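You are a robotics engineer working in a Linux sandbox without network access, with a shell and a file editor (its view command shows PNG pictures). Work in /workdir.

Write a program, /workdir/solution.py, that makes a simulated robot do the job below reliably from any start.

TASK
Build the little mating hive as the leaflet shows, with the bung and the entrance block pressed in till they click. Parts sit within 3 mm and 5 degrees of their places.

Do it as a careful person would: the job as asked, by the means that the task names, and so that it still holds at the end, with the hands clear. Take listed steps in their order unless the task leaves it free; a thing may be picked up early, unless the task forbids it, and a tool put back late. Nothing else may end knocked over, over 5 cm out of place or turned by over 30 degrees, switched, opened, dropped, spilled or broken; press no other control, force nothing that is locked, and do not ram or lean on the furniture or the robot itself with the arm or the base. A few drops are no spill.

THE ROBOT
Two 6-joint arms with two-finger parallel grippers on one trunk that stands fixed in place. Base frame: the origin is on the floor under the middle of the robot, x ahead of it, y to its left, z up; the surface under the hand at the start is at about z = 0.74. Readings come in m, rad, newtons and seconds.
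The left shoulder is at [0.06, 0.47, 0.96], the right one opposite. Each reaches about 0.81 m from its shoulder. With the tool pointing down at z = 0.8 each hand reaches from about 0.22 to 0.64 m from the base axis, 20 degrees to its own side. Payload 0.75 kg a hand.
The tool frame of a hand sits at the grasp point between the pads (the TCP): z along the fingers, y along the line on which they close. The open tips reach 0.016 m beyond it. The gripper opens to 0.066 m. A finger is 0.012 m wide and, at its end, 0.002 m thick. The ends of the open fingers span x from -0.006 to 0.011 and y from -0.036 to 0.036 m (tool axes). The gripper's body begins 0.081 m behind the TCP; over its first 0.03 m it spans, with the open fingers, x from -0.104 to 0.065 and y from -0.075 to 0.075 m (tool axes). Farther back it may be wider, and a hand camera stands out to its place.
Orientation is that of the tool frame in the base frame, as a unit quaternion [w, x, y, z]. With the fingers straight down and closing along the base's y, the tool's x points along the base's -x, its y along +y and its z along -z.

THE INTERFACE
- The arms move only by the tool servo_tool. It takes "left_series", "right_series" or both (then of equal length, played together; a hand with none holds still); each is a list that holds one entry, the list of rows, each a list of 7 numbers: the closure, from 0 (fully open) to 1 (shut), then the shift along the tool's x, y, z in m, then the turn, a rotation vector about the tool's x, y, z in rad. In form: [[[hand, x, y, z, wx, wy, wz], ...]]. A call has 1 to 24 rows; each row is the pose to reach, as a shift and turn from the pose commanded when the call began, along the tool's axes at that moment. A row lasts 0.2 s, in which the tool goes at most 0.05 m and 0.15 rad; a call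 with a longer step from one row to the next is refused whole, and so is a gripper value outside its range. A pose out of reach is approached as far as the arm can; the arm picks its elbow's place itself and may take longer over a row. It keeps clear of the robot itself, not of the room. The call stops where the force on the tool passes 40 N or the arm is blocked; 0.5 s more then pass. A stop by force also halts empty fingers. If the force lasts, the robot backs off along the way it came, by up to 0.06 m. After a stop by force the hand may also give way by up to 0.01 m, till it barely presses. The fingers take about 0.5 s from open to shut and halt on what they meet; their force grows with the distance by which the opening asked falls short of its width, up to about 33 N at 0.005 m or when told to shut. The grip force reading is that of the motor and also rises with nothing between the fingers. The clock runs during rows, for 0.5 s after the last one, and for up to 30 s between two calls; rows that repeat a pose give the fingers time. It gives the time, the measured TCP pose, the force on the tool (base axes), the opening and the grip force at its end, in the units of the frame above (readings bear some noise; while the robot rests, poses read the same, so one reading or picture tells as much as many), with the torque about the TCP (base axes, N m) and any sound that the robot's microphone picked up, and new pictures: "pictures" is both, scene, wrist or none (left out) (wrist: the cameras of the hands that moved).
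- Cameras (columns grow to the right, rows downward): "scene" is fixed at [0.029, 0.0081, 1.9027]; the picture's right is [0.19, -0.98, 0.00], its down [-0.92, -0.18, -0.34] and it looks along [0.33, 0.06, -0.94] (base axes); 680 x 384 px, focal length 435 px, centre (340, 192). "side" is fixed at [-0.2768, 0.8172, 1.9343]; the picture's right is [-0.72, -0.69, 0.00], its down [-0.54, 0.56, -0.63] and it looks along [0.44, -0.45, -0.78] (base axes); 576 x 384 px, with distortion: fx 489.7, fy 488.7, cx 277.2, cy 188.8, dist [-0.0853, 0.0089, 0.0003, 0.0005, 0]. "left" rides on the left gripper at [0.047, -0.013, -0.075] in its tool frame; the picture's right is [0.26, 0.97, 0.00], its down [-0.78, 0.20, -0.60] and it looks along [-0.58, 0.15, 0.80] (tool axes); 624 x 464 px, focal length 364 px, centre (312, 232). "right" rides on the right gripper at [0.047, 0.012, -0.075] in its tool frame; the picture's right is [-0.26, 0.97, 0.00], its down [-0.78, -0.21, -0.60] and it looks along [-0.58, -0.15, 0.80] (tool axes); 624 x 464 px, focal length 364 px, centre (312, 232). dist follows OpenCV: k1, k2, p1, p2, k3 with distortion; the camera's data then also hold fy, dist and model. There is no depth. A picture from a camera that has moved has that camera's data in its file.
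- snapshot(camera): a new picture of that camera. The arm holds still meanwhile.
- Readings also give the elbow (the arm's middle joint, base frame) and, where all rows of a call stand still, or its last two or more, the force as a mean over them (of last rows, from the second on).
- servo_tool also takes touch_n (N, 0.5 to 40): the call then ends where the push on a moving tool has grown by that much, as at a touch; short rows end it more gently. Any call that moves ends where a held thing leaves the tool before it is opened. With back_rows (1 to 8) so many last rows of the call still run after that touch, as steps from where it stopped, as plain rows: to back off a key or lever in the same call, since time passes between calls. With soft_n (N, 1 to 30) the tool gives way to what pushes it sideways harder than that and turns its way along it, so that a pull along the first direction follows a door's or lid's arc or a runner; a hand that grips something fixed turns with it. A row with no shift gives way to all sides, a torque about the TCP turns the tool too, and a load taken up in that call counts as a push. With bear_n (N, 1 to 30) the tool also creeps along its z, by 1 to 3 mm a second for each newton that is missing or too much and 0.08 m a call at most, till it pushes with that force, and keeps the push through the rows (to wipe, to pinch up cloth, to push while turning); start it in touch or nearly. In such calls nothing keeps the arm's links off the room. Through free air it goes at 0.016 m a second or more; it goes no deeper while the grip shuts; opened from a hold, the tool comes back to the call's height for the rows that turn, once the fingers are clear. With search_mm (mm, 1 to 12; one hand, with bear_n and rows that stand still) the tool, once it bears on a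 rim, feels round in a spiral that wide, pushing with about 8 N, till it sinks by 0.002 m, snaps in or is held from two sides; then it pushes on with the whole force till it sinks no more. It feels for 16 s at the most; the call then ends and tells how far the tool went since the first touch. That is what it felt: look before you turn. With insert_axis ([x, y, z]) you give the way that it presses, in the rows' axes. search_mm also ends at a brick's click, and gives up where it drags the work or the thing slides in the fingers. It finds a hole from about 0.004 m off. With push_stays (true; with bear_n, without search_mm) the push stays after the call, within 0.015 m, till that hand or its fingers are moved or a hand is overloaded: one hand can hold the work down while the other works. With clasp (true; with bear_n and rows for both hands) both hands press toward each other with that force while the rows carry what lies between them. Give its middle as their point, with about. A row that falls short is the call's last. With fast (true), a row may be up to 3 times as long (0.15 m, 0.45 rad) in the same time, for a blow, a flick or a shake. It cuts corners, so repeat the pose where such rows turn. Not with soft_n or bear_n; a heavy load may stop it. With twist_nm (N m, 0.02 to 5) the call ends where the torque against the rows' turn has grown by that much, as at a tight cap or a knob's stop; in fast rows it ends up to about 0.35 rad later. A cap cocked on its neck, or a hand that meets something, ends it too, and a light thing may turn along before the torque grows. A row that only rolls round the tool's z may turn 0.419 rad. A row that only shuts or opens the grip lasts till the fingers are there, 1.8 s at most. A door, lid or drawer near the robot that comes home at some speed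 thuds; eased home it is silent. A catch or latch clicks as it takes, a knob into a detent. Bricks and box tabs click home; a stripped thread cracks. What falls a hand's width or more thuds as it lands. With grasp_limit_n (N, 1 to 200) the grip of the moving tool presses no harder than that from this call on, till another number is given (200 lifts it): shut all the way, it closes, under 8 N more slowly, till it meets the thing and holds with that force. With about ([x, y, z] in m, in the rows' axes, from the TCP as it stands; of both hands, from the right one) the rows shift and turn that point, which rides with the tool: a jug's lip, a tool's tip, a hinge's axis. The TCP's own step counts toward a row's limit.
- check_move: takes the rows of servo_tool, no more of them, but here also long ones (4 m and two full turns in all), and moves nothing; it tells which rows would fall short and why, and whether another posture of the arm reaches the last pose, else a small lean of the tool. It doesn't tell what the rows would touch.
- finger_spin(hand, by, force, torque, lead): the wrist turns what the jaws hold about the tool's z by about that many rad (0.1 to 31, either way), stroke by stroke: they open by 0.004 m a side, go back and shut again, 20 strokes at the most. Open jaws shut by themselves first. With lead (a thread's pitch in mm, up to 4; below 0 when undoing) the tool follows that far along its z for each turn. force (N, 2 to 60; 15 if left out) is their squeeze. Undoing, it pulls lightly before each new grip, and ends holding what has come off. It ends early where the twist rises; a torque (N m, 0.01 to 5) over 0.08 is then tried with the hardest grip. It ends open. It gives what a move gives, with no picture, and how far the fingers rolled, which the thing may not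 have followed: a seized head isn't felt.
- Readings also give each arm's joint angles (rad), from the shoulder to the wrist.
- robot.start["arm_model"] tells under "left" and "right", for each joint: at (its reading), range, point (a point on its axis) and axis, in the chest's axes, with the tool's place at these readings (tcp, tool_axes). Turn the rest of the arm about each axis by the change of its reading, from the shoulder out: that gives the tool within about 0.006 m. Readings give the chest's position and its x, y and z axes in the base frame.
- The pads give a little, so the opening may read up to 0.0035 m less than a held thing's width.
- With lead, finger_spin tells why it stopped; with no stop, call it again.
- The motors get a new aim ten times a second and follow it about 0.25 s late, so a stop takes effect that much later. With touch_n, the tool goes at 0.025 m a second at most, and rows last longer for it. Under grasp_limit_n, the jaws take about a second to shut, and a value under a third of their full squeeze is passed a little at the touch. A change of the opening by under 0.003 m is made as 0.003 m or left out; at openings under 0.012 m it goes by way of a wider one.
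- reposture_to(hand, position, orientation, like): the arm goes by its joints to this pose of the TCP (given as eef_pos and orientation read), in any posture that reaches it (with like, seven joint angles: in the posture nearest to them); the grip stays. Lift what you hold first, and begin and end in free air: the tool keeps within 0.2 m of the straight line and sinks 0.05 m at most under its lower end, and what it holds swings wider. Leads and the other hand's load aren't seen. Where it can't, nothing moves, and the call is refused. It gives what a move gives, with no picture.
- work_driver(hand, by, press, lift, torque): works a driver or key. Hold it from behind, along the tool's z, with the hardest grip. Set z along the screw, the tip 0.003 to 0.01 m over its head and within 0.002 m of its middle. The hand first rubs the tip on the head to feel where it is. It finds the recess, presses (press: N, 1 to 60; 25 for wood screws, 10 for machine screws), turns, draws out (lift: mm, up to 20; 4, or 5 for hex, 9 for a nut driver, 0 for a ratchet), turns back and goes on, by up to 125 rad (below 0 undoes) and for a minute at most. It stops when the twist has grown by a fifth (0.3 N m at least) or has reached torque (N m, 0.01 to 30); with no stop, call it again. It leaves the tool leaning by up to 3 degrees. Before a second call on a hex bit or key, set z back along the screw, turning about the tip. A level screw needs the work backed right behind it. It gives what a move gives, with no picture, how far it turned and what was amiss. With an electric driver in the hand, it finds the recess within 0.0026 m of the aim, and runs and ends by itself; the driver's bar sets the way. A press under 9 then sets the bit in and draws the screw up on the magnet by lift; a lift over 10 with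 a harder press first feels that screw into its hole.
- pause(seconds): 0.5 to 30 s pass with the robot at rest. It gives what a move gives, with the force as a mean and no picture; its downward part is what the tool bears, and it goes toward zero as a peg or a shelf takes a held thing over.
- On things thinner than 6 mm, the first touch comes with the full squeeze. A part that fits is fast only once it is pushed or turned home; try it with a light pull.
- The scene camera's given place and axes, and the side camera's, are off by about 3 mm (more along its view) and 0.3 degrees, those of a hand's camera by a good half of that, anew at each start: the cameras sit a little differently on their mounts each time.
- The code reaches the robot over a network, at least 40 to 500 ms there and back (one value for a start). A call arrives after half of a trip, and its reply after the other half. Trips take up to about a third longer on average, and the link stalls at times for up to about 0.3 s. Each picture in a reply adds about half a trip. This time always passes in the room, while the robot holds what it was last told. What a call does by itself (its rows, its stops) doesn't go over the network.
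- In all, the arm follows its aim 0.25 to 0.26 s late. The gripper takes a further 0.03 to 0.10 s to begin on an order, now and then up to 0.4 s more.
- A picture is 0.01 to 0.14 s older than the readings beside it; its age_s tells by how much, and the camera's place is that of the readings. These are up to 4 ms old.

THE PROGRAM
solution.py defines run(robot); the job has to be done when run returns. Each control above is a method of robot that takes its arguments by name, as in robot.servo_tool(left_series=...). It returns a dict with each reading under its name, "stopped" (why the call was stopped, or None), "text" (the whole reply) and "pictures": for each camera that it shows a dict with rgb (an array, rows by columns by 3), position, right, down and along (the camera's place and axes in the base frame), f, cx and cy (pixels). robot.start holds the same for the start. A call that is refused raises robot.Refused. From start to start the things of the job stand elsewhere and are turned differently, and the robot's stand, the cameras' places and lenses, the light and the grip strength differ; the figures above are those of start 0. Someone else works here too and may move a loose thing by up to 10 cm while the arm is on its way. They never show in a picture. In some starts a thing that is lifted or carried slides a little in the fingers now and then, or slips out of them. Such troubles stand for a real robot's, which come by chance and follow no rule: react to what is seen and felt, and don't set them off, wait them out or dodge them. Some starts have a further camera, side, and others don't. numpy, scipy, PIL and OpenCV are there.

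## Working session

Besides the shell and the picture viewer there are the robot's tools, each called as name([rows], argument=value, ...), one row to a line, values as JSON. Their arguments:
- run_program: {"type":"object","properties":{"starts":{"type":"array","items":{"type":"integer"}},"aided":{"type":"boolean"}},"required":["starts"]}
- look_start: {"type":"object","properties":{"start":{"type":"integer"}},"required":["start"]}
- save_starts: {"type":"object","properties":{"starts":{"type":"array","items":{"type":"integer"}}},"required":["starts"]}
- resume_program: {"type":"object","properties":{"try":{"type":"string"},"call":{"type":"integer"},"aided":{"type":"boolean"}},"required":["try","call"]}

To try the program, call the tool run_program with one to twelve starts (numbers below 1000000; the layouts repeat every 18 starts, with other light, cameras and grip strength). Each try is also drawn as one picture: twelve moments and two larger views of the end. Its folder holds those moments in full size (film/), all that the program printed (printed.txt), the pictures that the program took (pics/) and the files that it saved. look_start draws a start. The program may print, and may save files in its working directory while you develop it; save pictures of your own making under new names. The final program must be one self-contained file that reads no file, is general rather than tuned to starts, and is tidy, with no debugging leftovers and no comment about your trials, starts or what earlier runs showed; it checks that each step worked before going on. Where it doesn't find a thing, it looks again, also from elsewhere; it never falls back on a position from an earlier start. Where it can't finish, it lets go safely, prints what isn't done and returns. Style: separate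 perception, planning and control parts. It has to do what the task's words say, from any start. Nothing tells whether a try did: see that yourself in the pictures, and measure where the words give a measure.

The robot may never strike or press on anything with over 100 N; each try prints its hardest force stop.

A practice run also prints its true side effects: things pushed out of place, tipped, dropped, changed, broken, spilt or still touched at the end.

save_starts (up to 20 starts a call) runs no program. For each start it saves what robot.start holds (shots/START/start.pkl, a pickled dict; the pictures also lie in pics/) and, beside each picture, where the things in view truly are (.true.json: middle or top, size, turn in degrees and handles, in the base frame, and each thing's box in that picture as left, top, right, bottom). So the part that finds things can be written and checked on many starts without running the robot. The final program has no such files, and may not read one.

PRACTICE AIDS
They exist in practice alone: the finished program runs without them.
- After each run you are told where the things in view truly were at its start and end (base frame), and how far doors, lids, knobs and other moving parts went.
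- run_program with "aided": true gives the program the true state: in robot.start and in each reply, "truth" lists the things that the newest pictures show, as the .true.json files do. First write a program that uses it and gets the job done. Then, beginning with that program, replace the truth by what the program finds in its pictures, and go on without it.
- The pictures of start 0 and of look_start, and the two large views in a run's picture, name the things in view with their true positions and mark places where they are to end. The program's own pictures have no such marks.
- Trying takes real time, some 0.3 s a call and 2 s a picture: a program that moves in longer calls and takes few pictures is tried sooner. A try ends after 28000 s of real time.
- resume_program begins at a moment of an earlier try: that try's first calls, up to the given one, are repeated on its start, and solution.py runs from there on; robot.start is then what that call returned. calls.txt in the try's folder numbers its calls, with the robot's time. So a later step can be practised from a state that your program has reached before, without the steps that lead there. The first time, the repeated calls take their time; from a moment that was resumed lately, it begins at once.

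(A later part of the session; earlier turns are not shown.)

View /workdir/runs/062_start101/film.png

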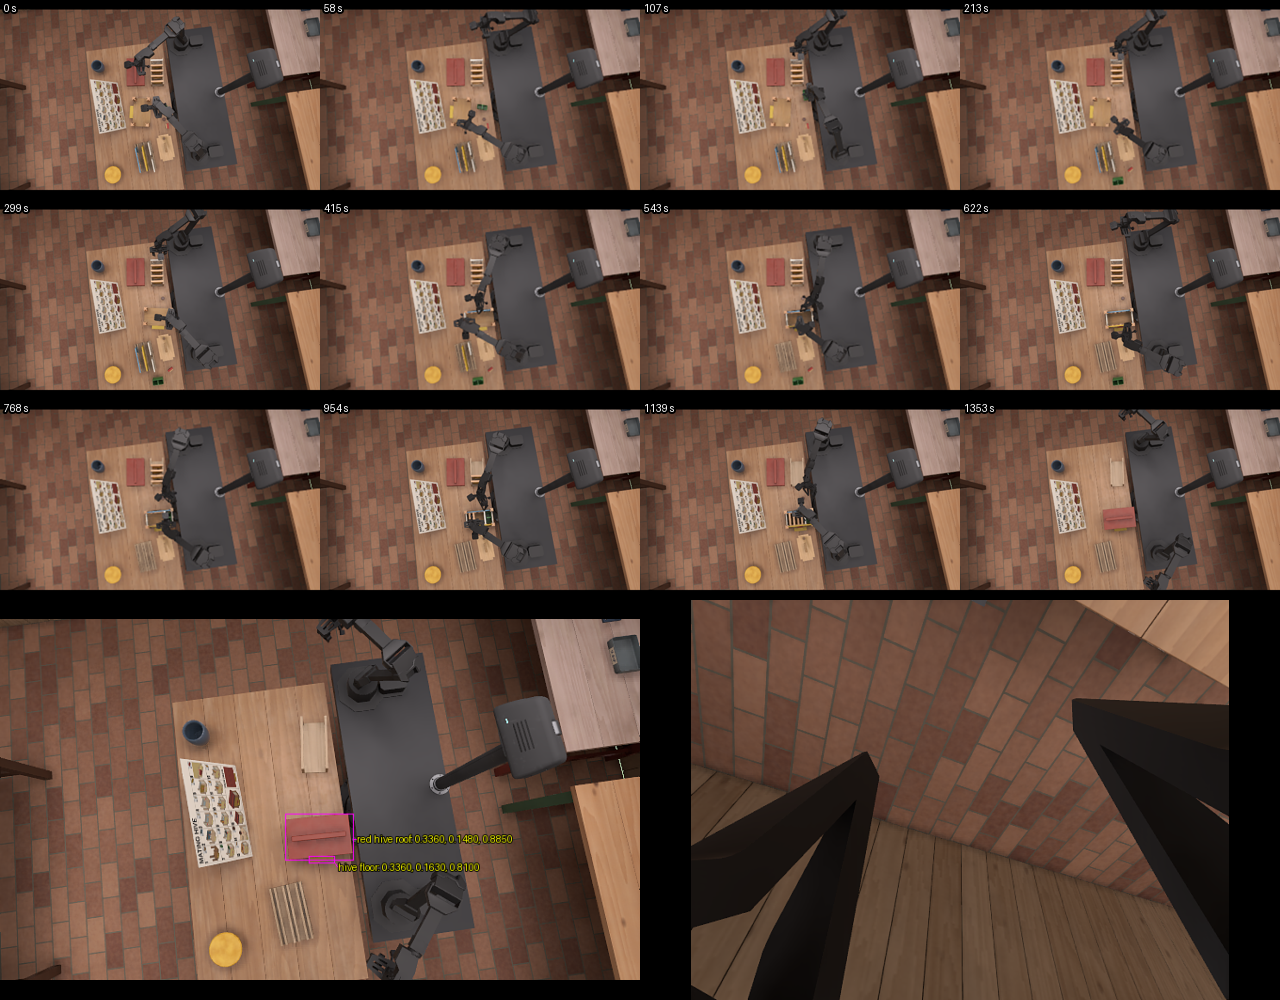

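View /workdir/runs/062_start99/film.png

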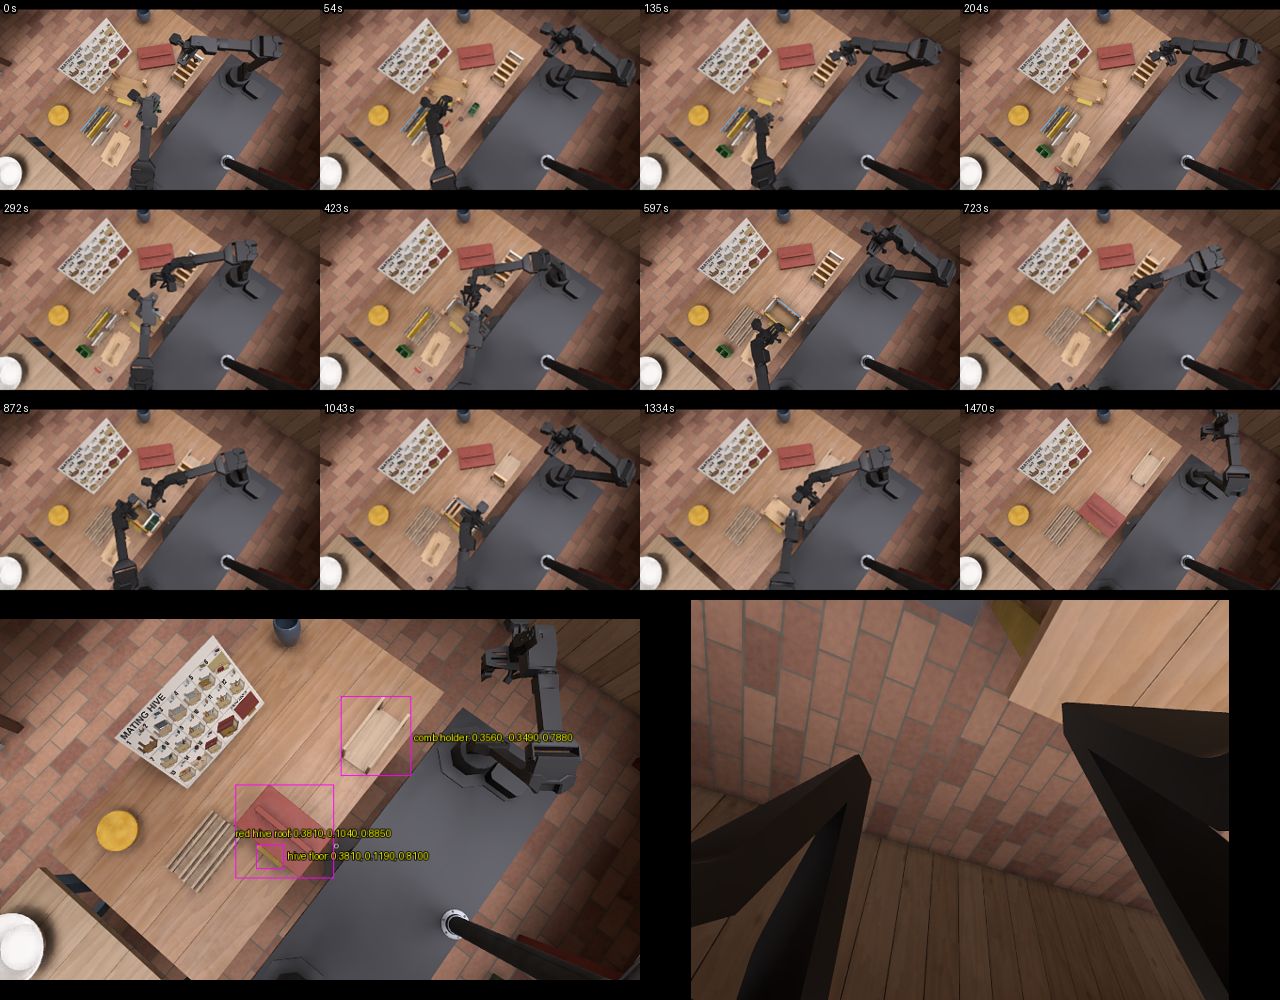

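```bash
cd /workdir; ls runs/062_start101/pics/*.png | xargs -n1 basename | tail -30 | tr '\n' ' '; echo; ls runs/062_start99/pics/*.png | xargs -n1 basename | tail -60 | tr '\n' ' '; echo; cat runs/062_start101/printed.txt runs/062_start99/printed.txt
python - <<'EOF'
import glob,cv2,numpy as np,os
def sheet(fs,out,cols=4,w=400):
    ims=[]
    for f in fs:
        im=cv2.imread(f); im=cv2.resize(im,(w,int(w*464/624)),interpolation=cv2.INTER_AREA); cv2.putText(im,os.path.basename(f),(4,16),0,.55,(255,255,0),1); ims.append(im)
    while len(ims)%cols: ims.append(np.zeros_like(ims[0]))
    cv2.imwrite(out,np.vstack([np.hstack(ims[i:i+cols]) for i in range(0,len(ims),cols)]))
f=sorted(glob.glob('runs/062_start101/pics/*.png')); f=[x for x in f if 'scene' not in x and 'side' not in x]
sheet(f[-20:-4],'view/w0.png')
f=sorted(glob.glob('runs/062_start99/pics/*.png')); f=[x for x in f if 'scene' not in x and 'side' not in x]
sheet(f[-58:-34],'view/w1.png',cols=6,w=300)
EOF
```

```text
824_right.png 832_left.png 833_right.png 837_left.png 838_right.png 839_scene.png 842_left.png 844_left.png 850_left.png 854_left.png 855_right.png 857_left.png 858_right.png 866_left.png 867_right.png 878_left.png 879_scene.png 882_right.png 884_right.png 893_right.png 896_left.png 897_right.png 911_left.png 912_right.png 914_left.png 915_right.png 923_left.png 924_right.png 928_left.png 929_right.png 
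726_left.png 727_right.png 736_left.png 737_right.png 739_left.png 740_right.png 748_left.png 749_right.png 751_left.png 752_right.png 754_left.png 755_right.png 763_left.png 764_right.png 766_left.png 767_right.png 775_left.png 776_right.png 780_left.png 781_right.png 782_scene.png 785_left.png 787_left.png 794_left.png 800_left.png 801_right.png 803_left.png 804_right.png 812_left.png 813_right.png 818_left.png 819_right.png 820_scene.png 824_left.png 827_left.png 829_left.png 837_left.png 841_left.png 842_right.png 844_left.png 845_right.png 853_left.png 854_right.png 869_left.png 870_scene.png 872_right.png 874_right.png 881_right.png 885_left.png 886_right.png 888_left.png 889_right.png 903_left.png 904_right.png 906_left.png 907_right.png 915_left.png 916_right.png 920_left.png 921_right.png 
The hive is built.
The hive is built.
```

View /workdir/view/w0.png

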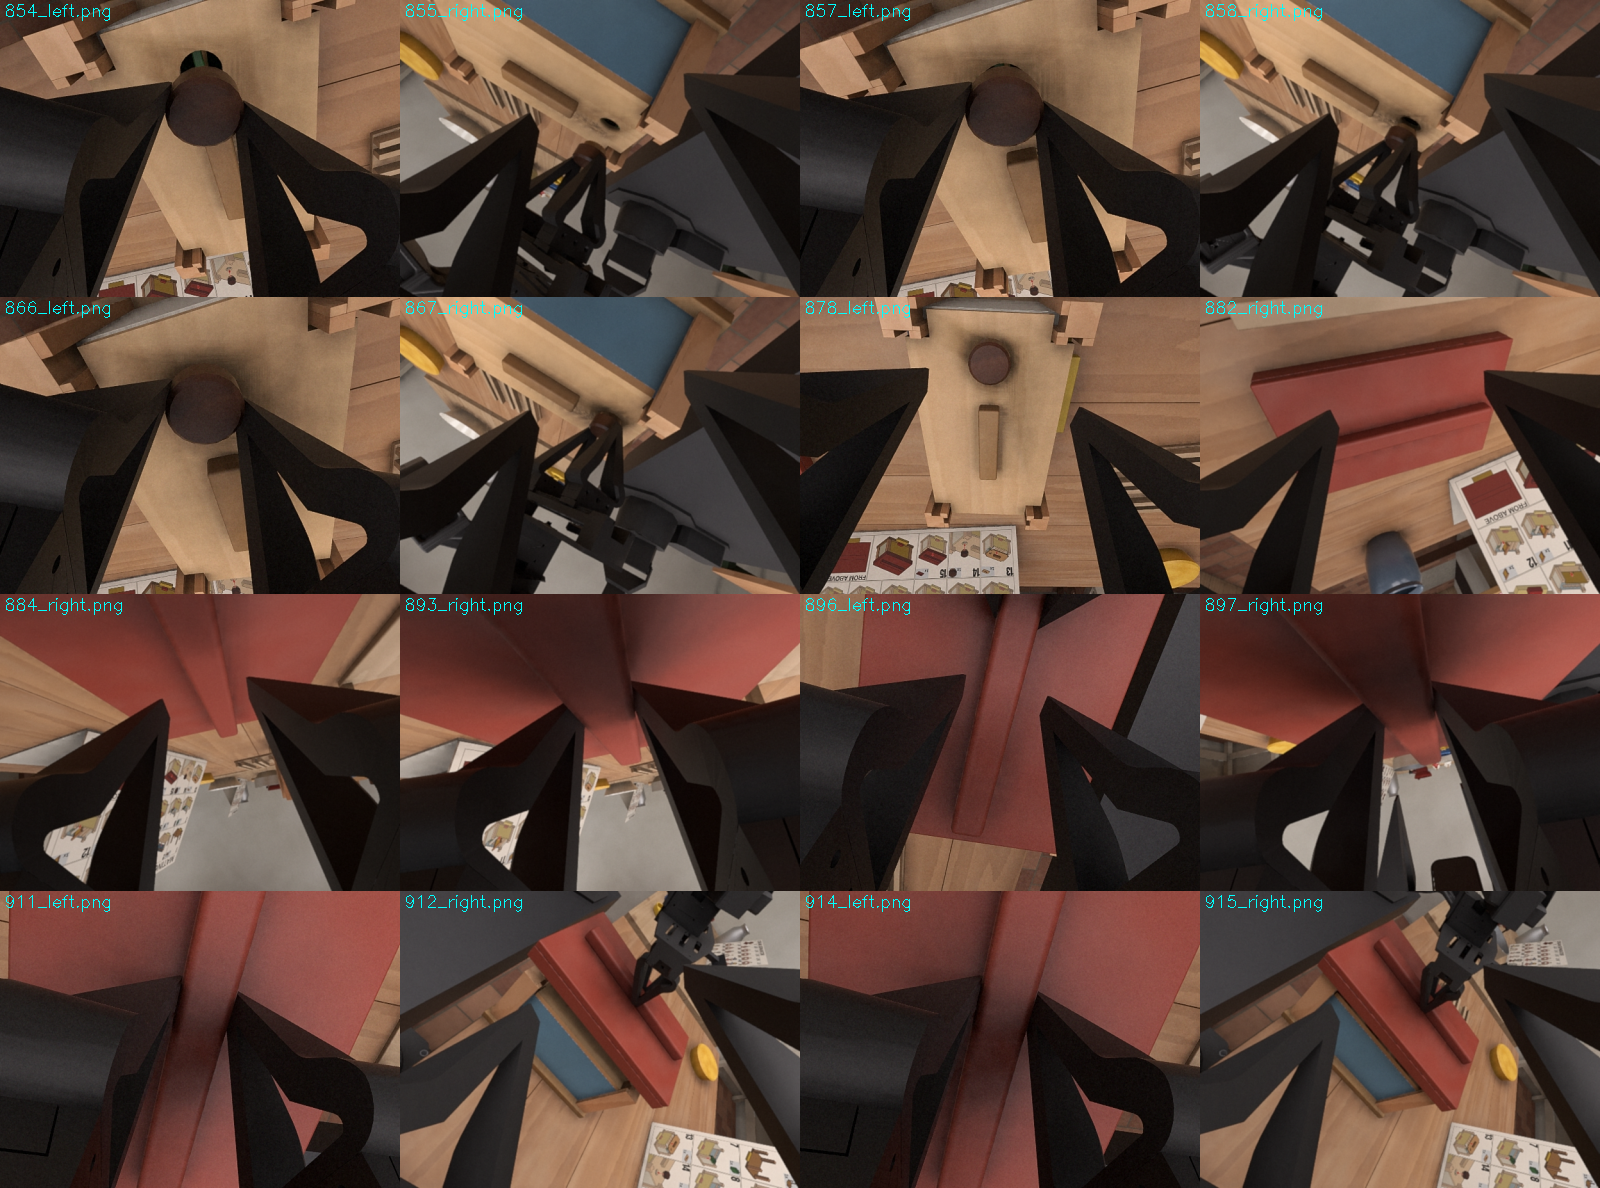

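View /workdir/view/w1.png

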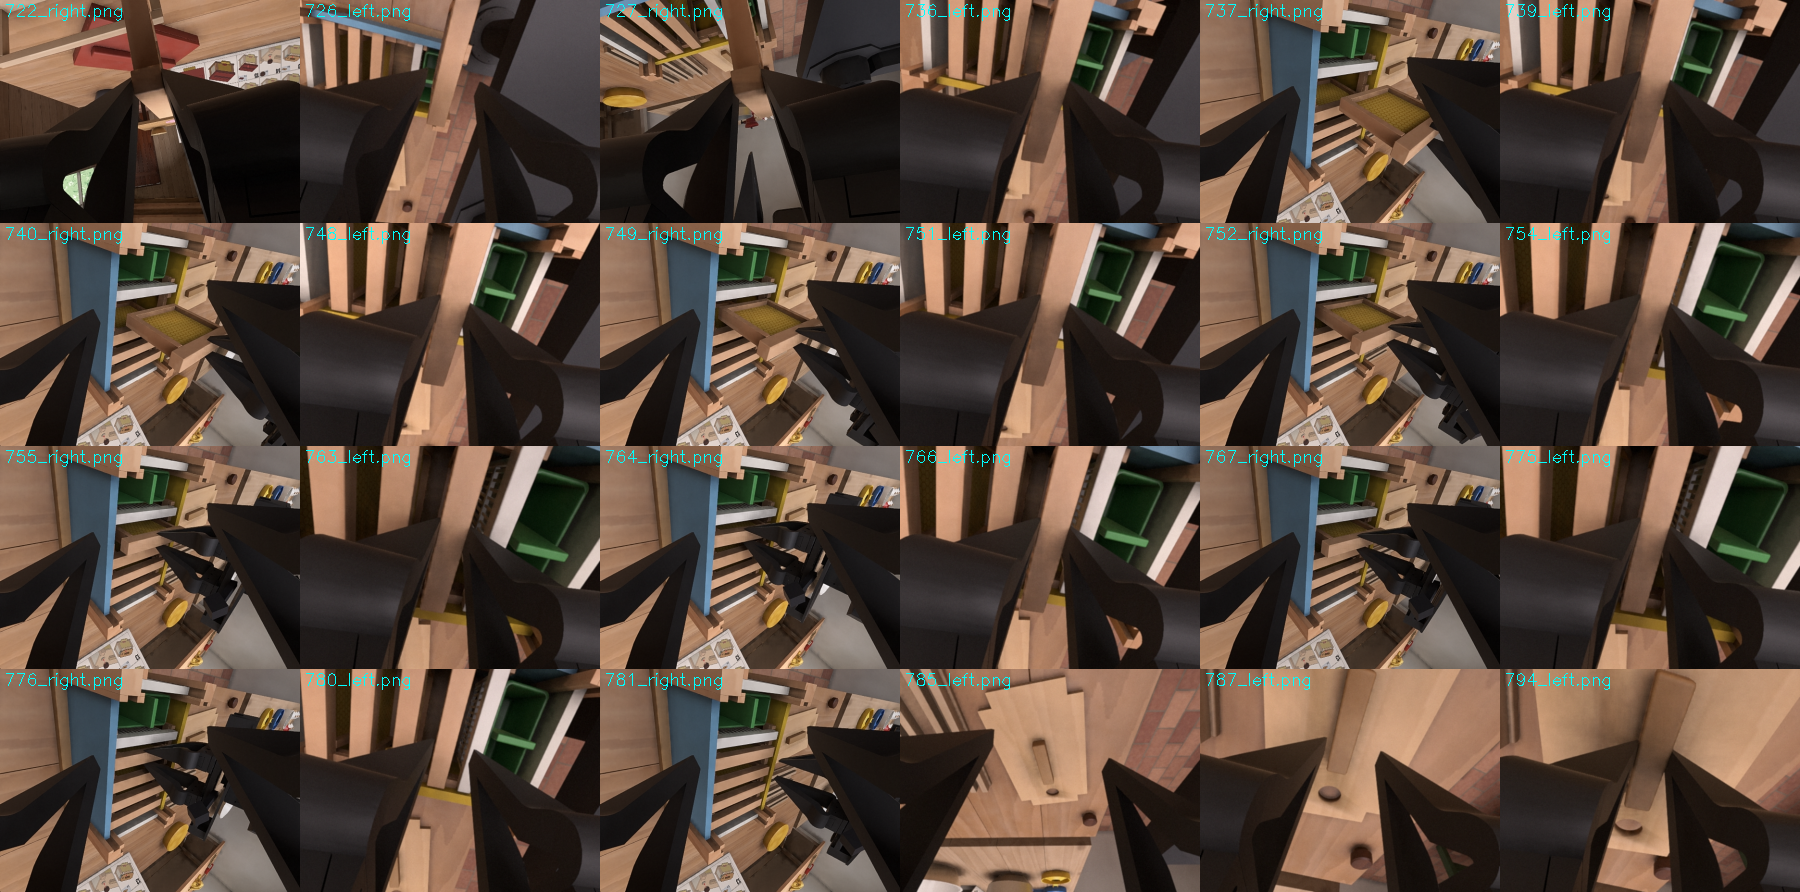

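```bash
cd /workdir; for s in 97 98 100 105 106; do echo == $s; cat runs/062_start$s/printed.txt; grep -v "servo_tool$\|snapshot$" runs/062_start$s/calls.txt | cut -c1-160 | head -12; done; head -3 runs/062_start106/calls.txt; ls runs/062_start106/; cat runs/062_start106/pics/$(ls runs/062_start106/pics | grep json | sed -n 50p)
```

```text
== 97
the bung is not in its place.
stopped in row 6 (right hand): the held thing left the tool; the commanded pose is now the measured one.
The hive is built.
1 2.3 s reposture_to
3 6.3 s reposture_to
847 1184.5 s reposture_to
892 1261.8 s reposture_to
== 98
the back wall does not go in.
the back wall catches on something.
the back wall catches on something.
out of the left arm's reach.
The hive is built.
1 2.2 s reposture_to
3 6.5 s reposture_to
== 100
the block is not in its place.
the bung is not in its place.
The hive is built.
1 2.5 s reposture_to
3 7.0 s reposture_to
== 105
the feeder is not in its place.
the feeder is not in its place.
the bung is not in its place.
The hive is built.
1 2.3 s reposture_to
4 11.4 s reposture_to
1033 1591.9 s reposture_to
== 106
stopped in row 5 (right hand): the held thing left the tool; the commanded pose is now the measured one.
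stopped in row 5 (right hand): the held thing left the tool; the commanded pose is now the measured one.
The hive is built.
1 2.5 s reposture_to
4 12.3 s reposture_to
431 800.4 s reposture_to
875 1693.5 s reposture_to
1 2.5 s reposture_to
2 7.0 s servo_tool
3 11.3 s servo_tool
calls.txt
film
film.png
pics
printed.txt
solution.py
{"position": [0.4142, 0.2965, 0.9735], "right": [0.1506, 0.8243, 0.5458], "down": [0.8074, -0.4211, 0.4131], "along": [0.5704, 0.3785, -0.729], "f": 363.7, "cx": 312.0, "cy": 232.0, "age_s": 0.027}
```

View /workdir/runs/062_start106/film.png

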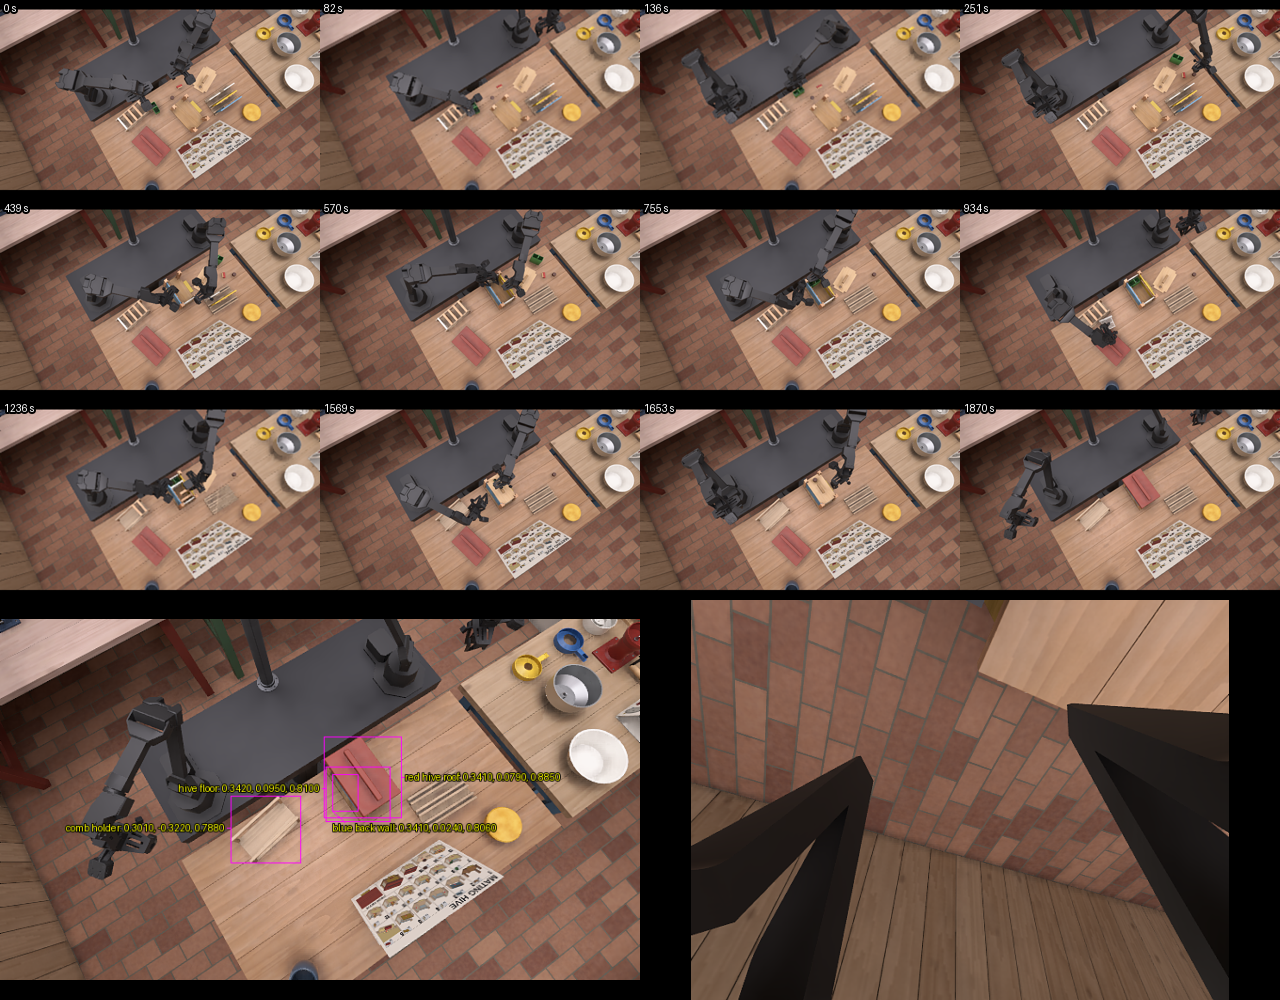

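View /workdir/runs/062_start98/film.png

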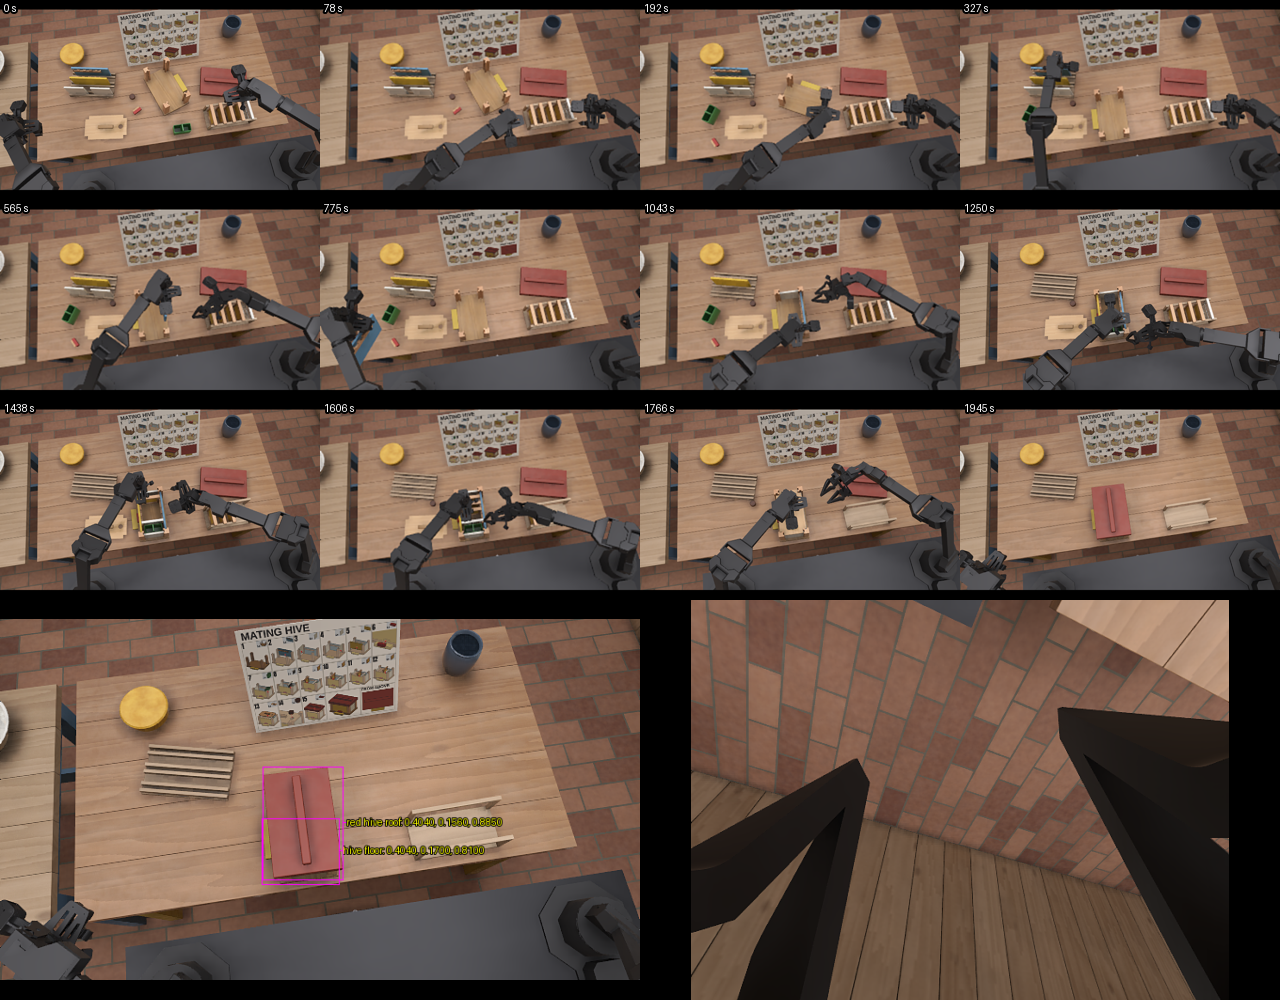

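```bash
cd /workdir; python - <<'EOF'
import glob,cv2,numpy as np,os,re
def sheet(fs,out,cols=4,w=400):
    ims=[]
    for f in fs:
        im=cv2.imread(f); im=cv2.resize(im,(w,int(w*464/624)),interpolation=cv2.INTER_AREA); cv2.putText(im,f.split('/')[1][4:]+' '+os.path.basename(f),(4,16),0,.5,(255,255,0),1); ims.append(im)
    while len(ims)%cols: ims.append(np.zeros_like(ims[0]))
    cv2.imwrite(out,np.vstack([np.hstack(ims[i:i+cols]) for i in range(0,len(ims),cols)]))
def pics(s,a,b,cam=''):
    r=f'runs/062_start{s}'
    calls=[l.split() for l in open(r+'/calls.txt')]
    sn=[(int(c[0]),float(c[1])) for c in calls if c[3]=='snapshot']
    fs=sorted(glob.glob(r+'/pics/*.png'),key=lambda f:(int(os.path.basename(f).split('_')[0]),f))[-len(sn):]
    return [f for f,(n,t) in zip(fs,sn) if a<=t<=b and cam in f]
a=pics(106,800,960,'right')[:4]; b=pics(106,1690,1800,'right')[:4]; c=pics(97,1258,1380,'right')[:4]; d=pics(101,600,700,'left')
print(len(a),len(b),len(c),[os.path.basename(x) for x in d])
sheet(a+b+c+d[-8:],'view/w.png',w=380)
EOF
```

```text
4 4 4 ['411_left.png', '414_left.png', '416_left.png', '418_left.png', '424_left.png', '429_left.png', '433_left.png', '441_left.png', '444_left.png', '447_left.png', '456_left.png', '459_left.png', '462_left.png', '471_left.png', '476_left.png']
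```

View /workdir/view/w.png

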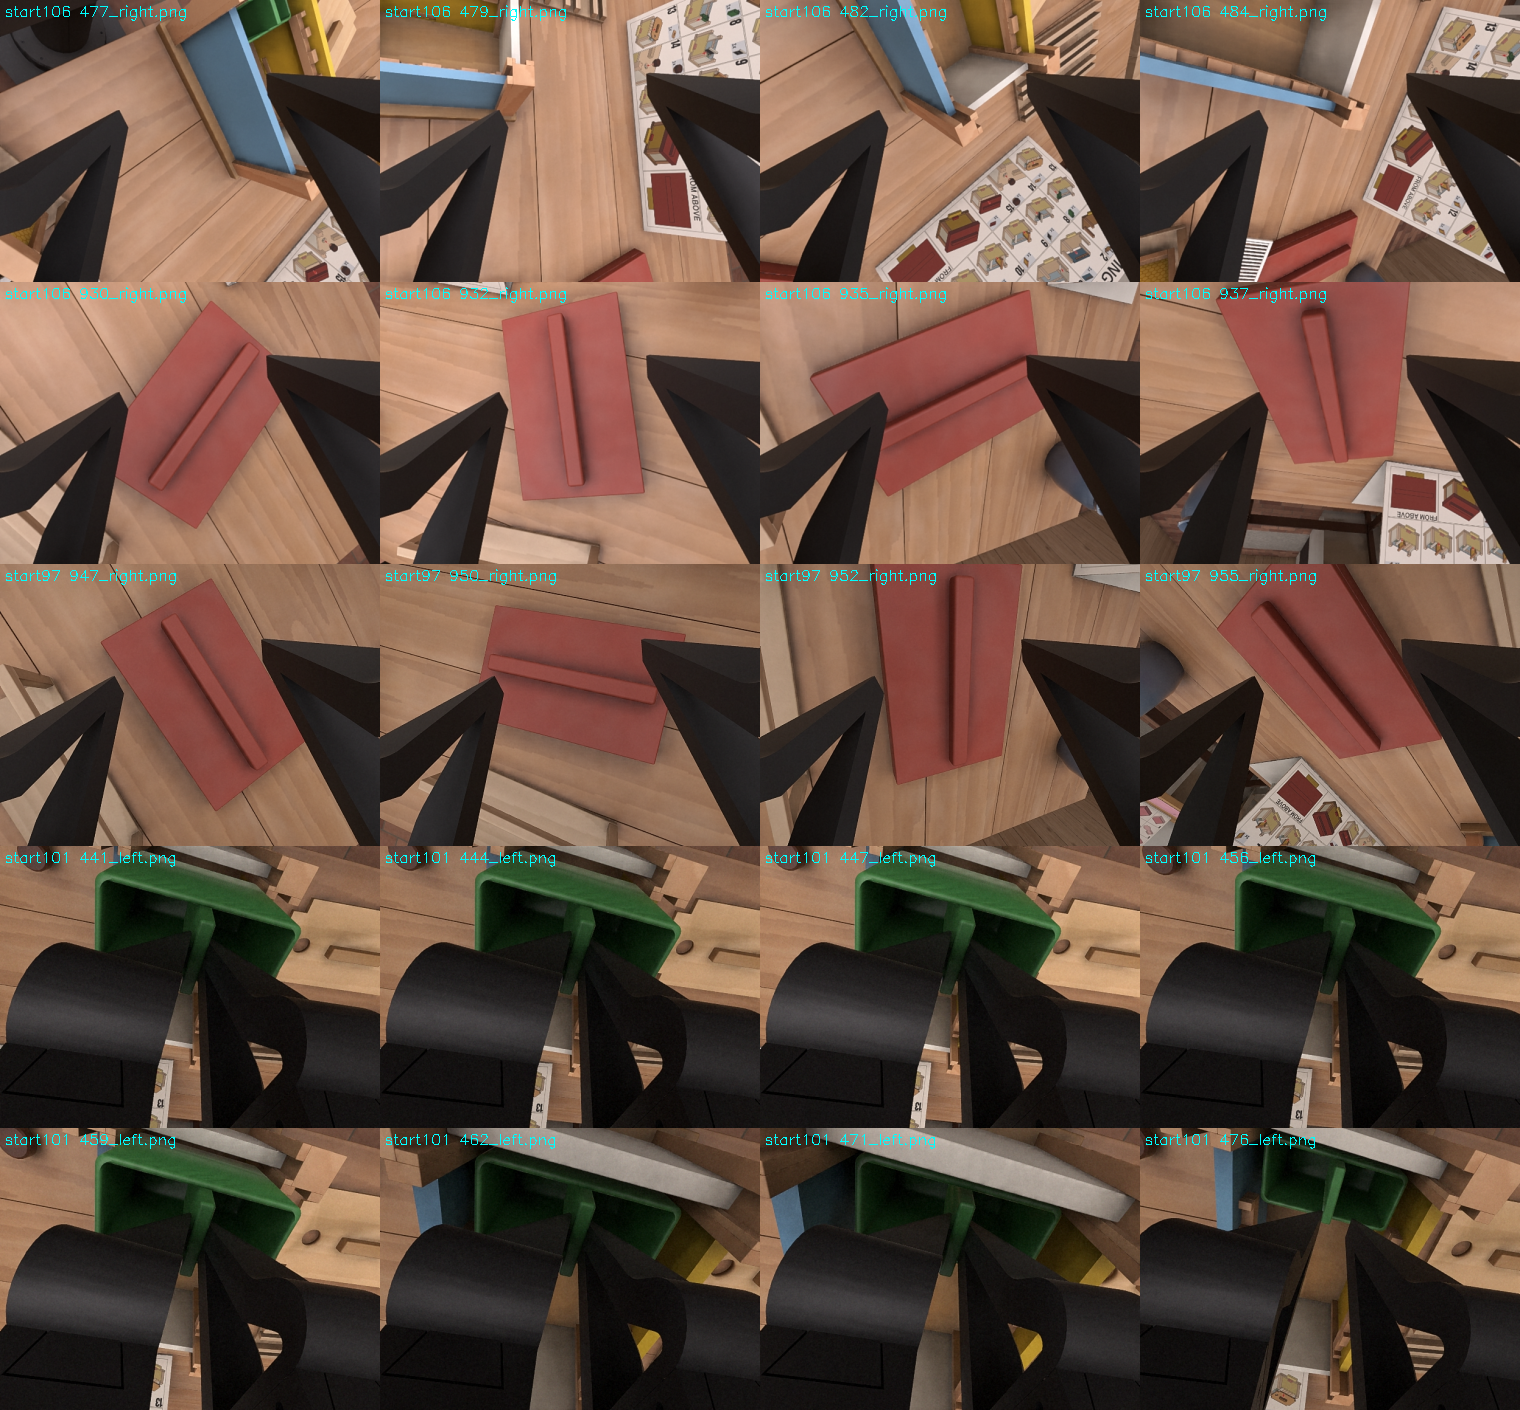

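```bash
cd /workdir; python - <<'EOF'
import glob,cv2,numpy as np,os
fs=[f for f in sorted(glob.glob('runs/062_start101/pics/*_left.png')) if int(os.path.basename(f)[:3])<=411][-2:]
print(fs); cv2.imwrite('view/w.png',np.hstack([cv2.imread(f) for f in fs]))
EOF
cmp solution.py runs/062_start107/solution.py && echo "solution.py is the file that ran"; grep -nE "open\(|pickle|truth|start [0-9]|run 0|TODO|debug" solution.py; grep -n "print(" solution.py; grep -nE "^\s*#|  # " solution.py | head -30; wc -l solution.py
```

```text
['runs/062_start101/pics/397_left.png', 'runs/062_start101/pics/411_left.png']
solution.py is the file that ran
1368:def footprint(boxes, step=0.024):
1431:        base, porch = footprint(self.BASE, 0.03), footprint(self.PORCH, 0.036)
1499:    points = footprint(thing.shape.bulk, 0.04)
1541:    gap = Floorplan.swept(way, thing).gap(poses, footprint(thing.shape.bulk, 0.04))
1563:    return Floorplan.swept(way, thing).gap(world.pose(thing), footprint(thing.shape.bulk)) < margin
2183:            free = taken.gap(world.pose(stand) @ guesses, footprint(part.shape.bulk)) > -0.005
3088:                print(f'{trouble}.')
3106:        print(f'Not done: {left_over}.' if left_over else 'The hive is built.')
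3114:        print(f'Stopping: {trouble}.')
23:# ============================================================ geometry
108:# ============================================================ models
114:# The robot's platform and its trunk.
262:# The leaflet's steps: name, shape, and place on the floor (x to the right, y to the back).
283:# The slots of the two stands in which parts are delivered.
296:# The gripper in its tool frame: a finger is a stack of (z0, z1, x0, x1, thickness).
304:# What a finger hides, more closely: a wedge bounded by planes (normal, distance), and its root.
362:# ============================================================ perception
828:# Each material's red, green and blue as a multiple of the table's.
1029:# ============================================================ planning
1185:# Where the fingers grip and where they end, in the tool frame.
1249:# The heights over its place at which a part can catch on a rim, and how many of its turns look alike.
1624:# Where the pads bear, in the tool frame.
1795:# ============================================================ control
2026:# ============================================================ the job
2028:# How far a pose may be off: along x, y, z in metres and about them in radians.
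3115 solution.py
```

View /workdir/view/w.png

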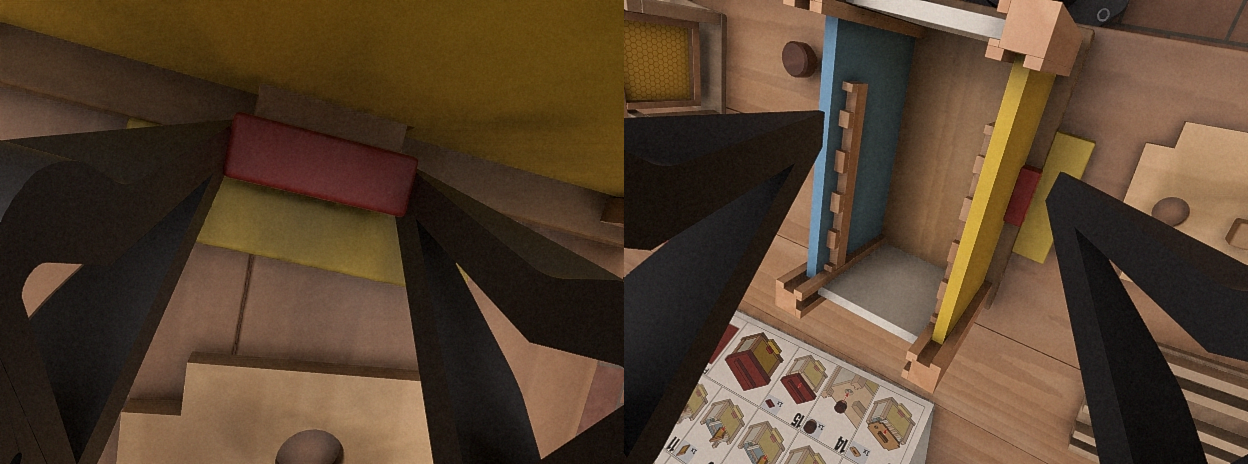

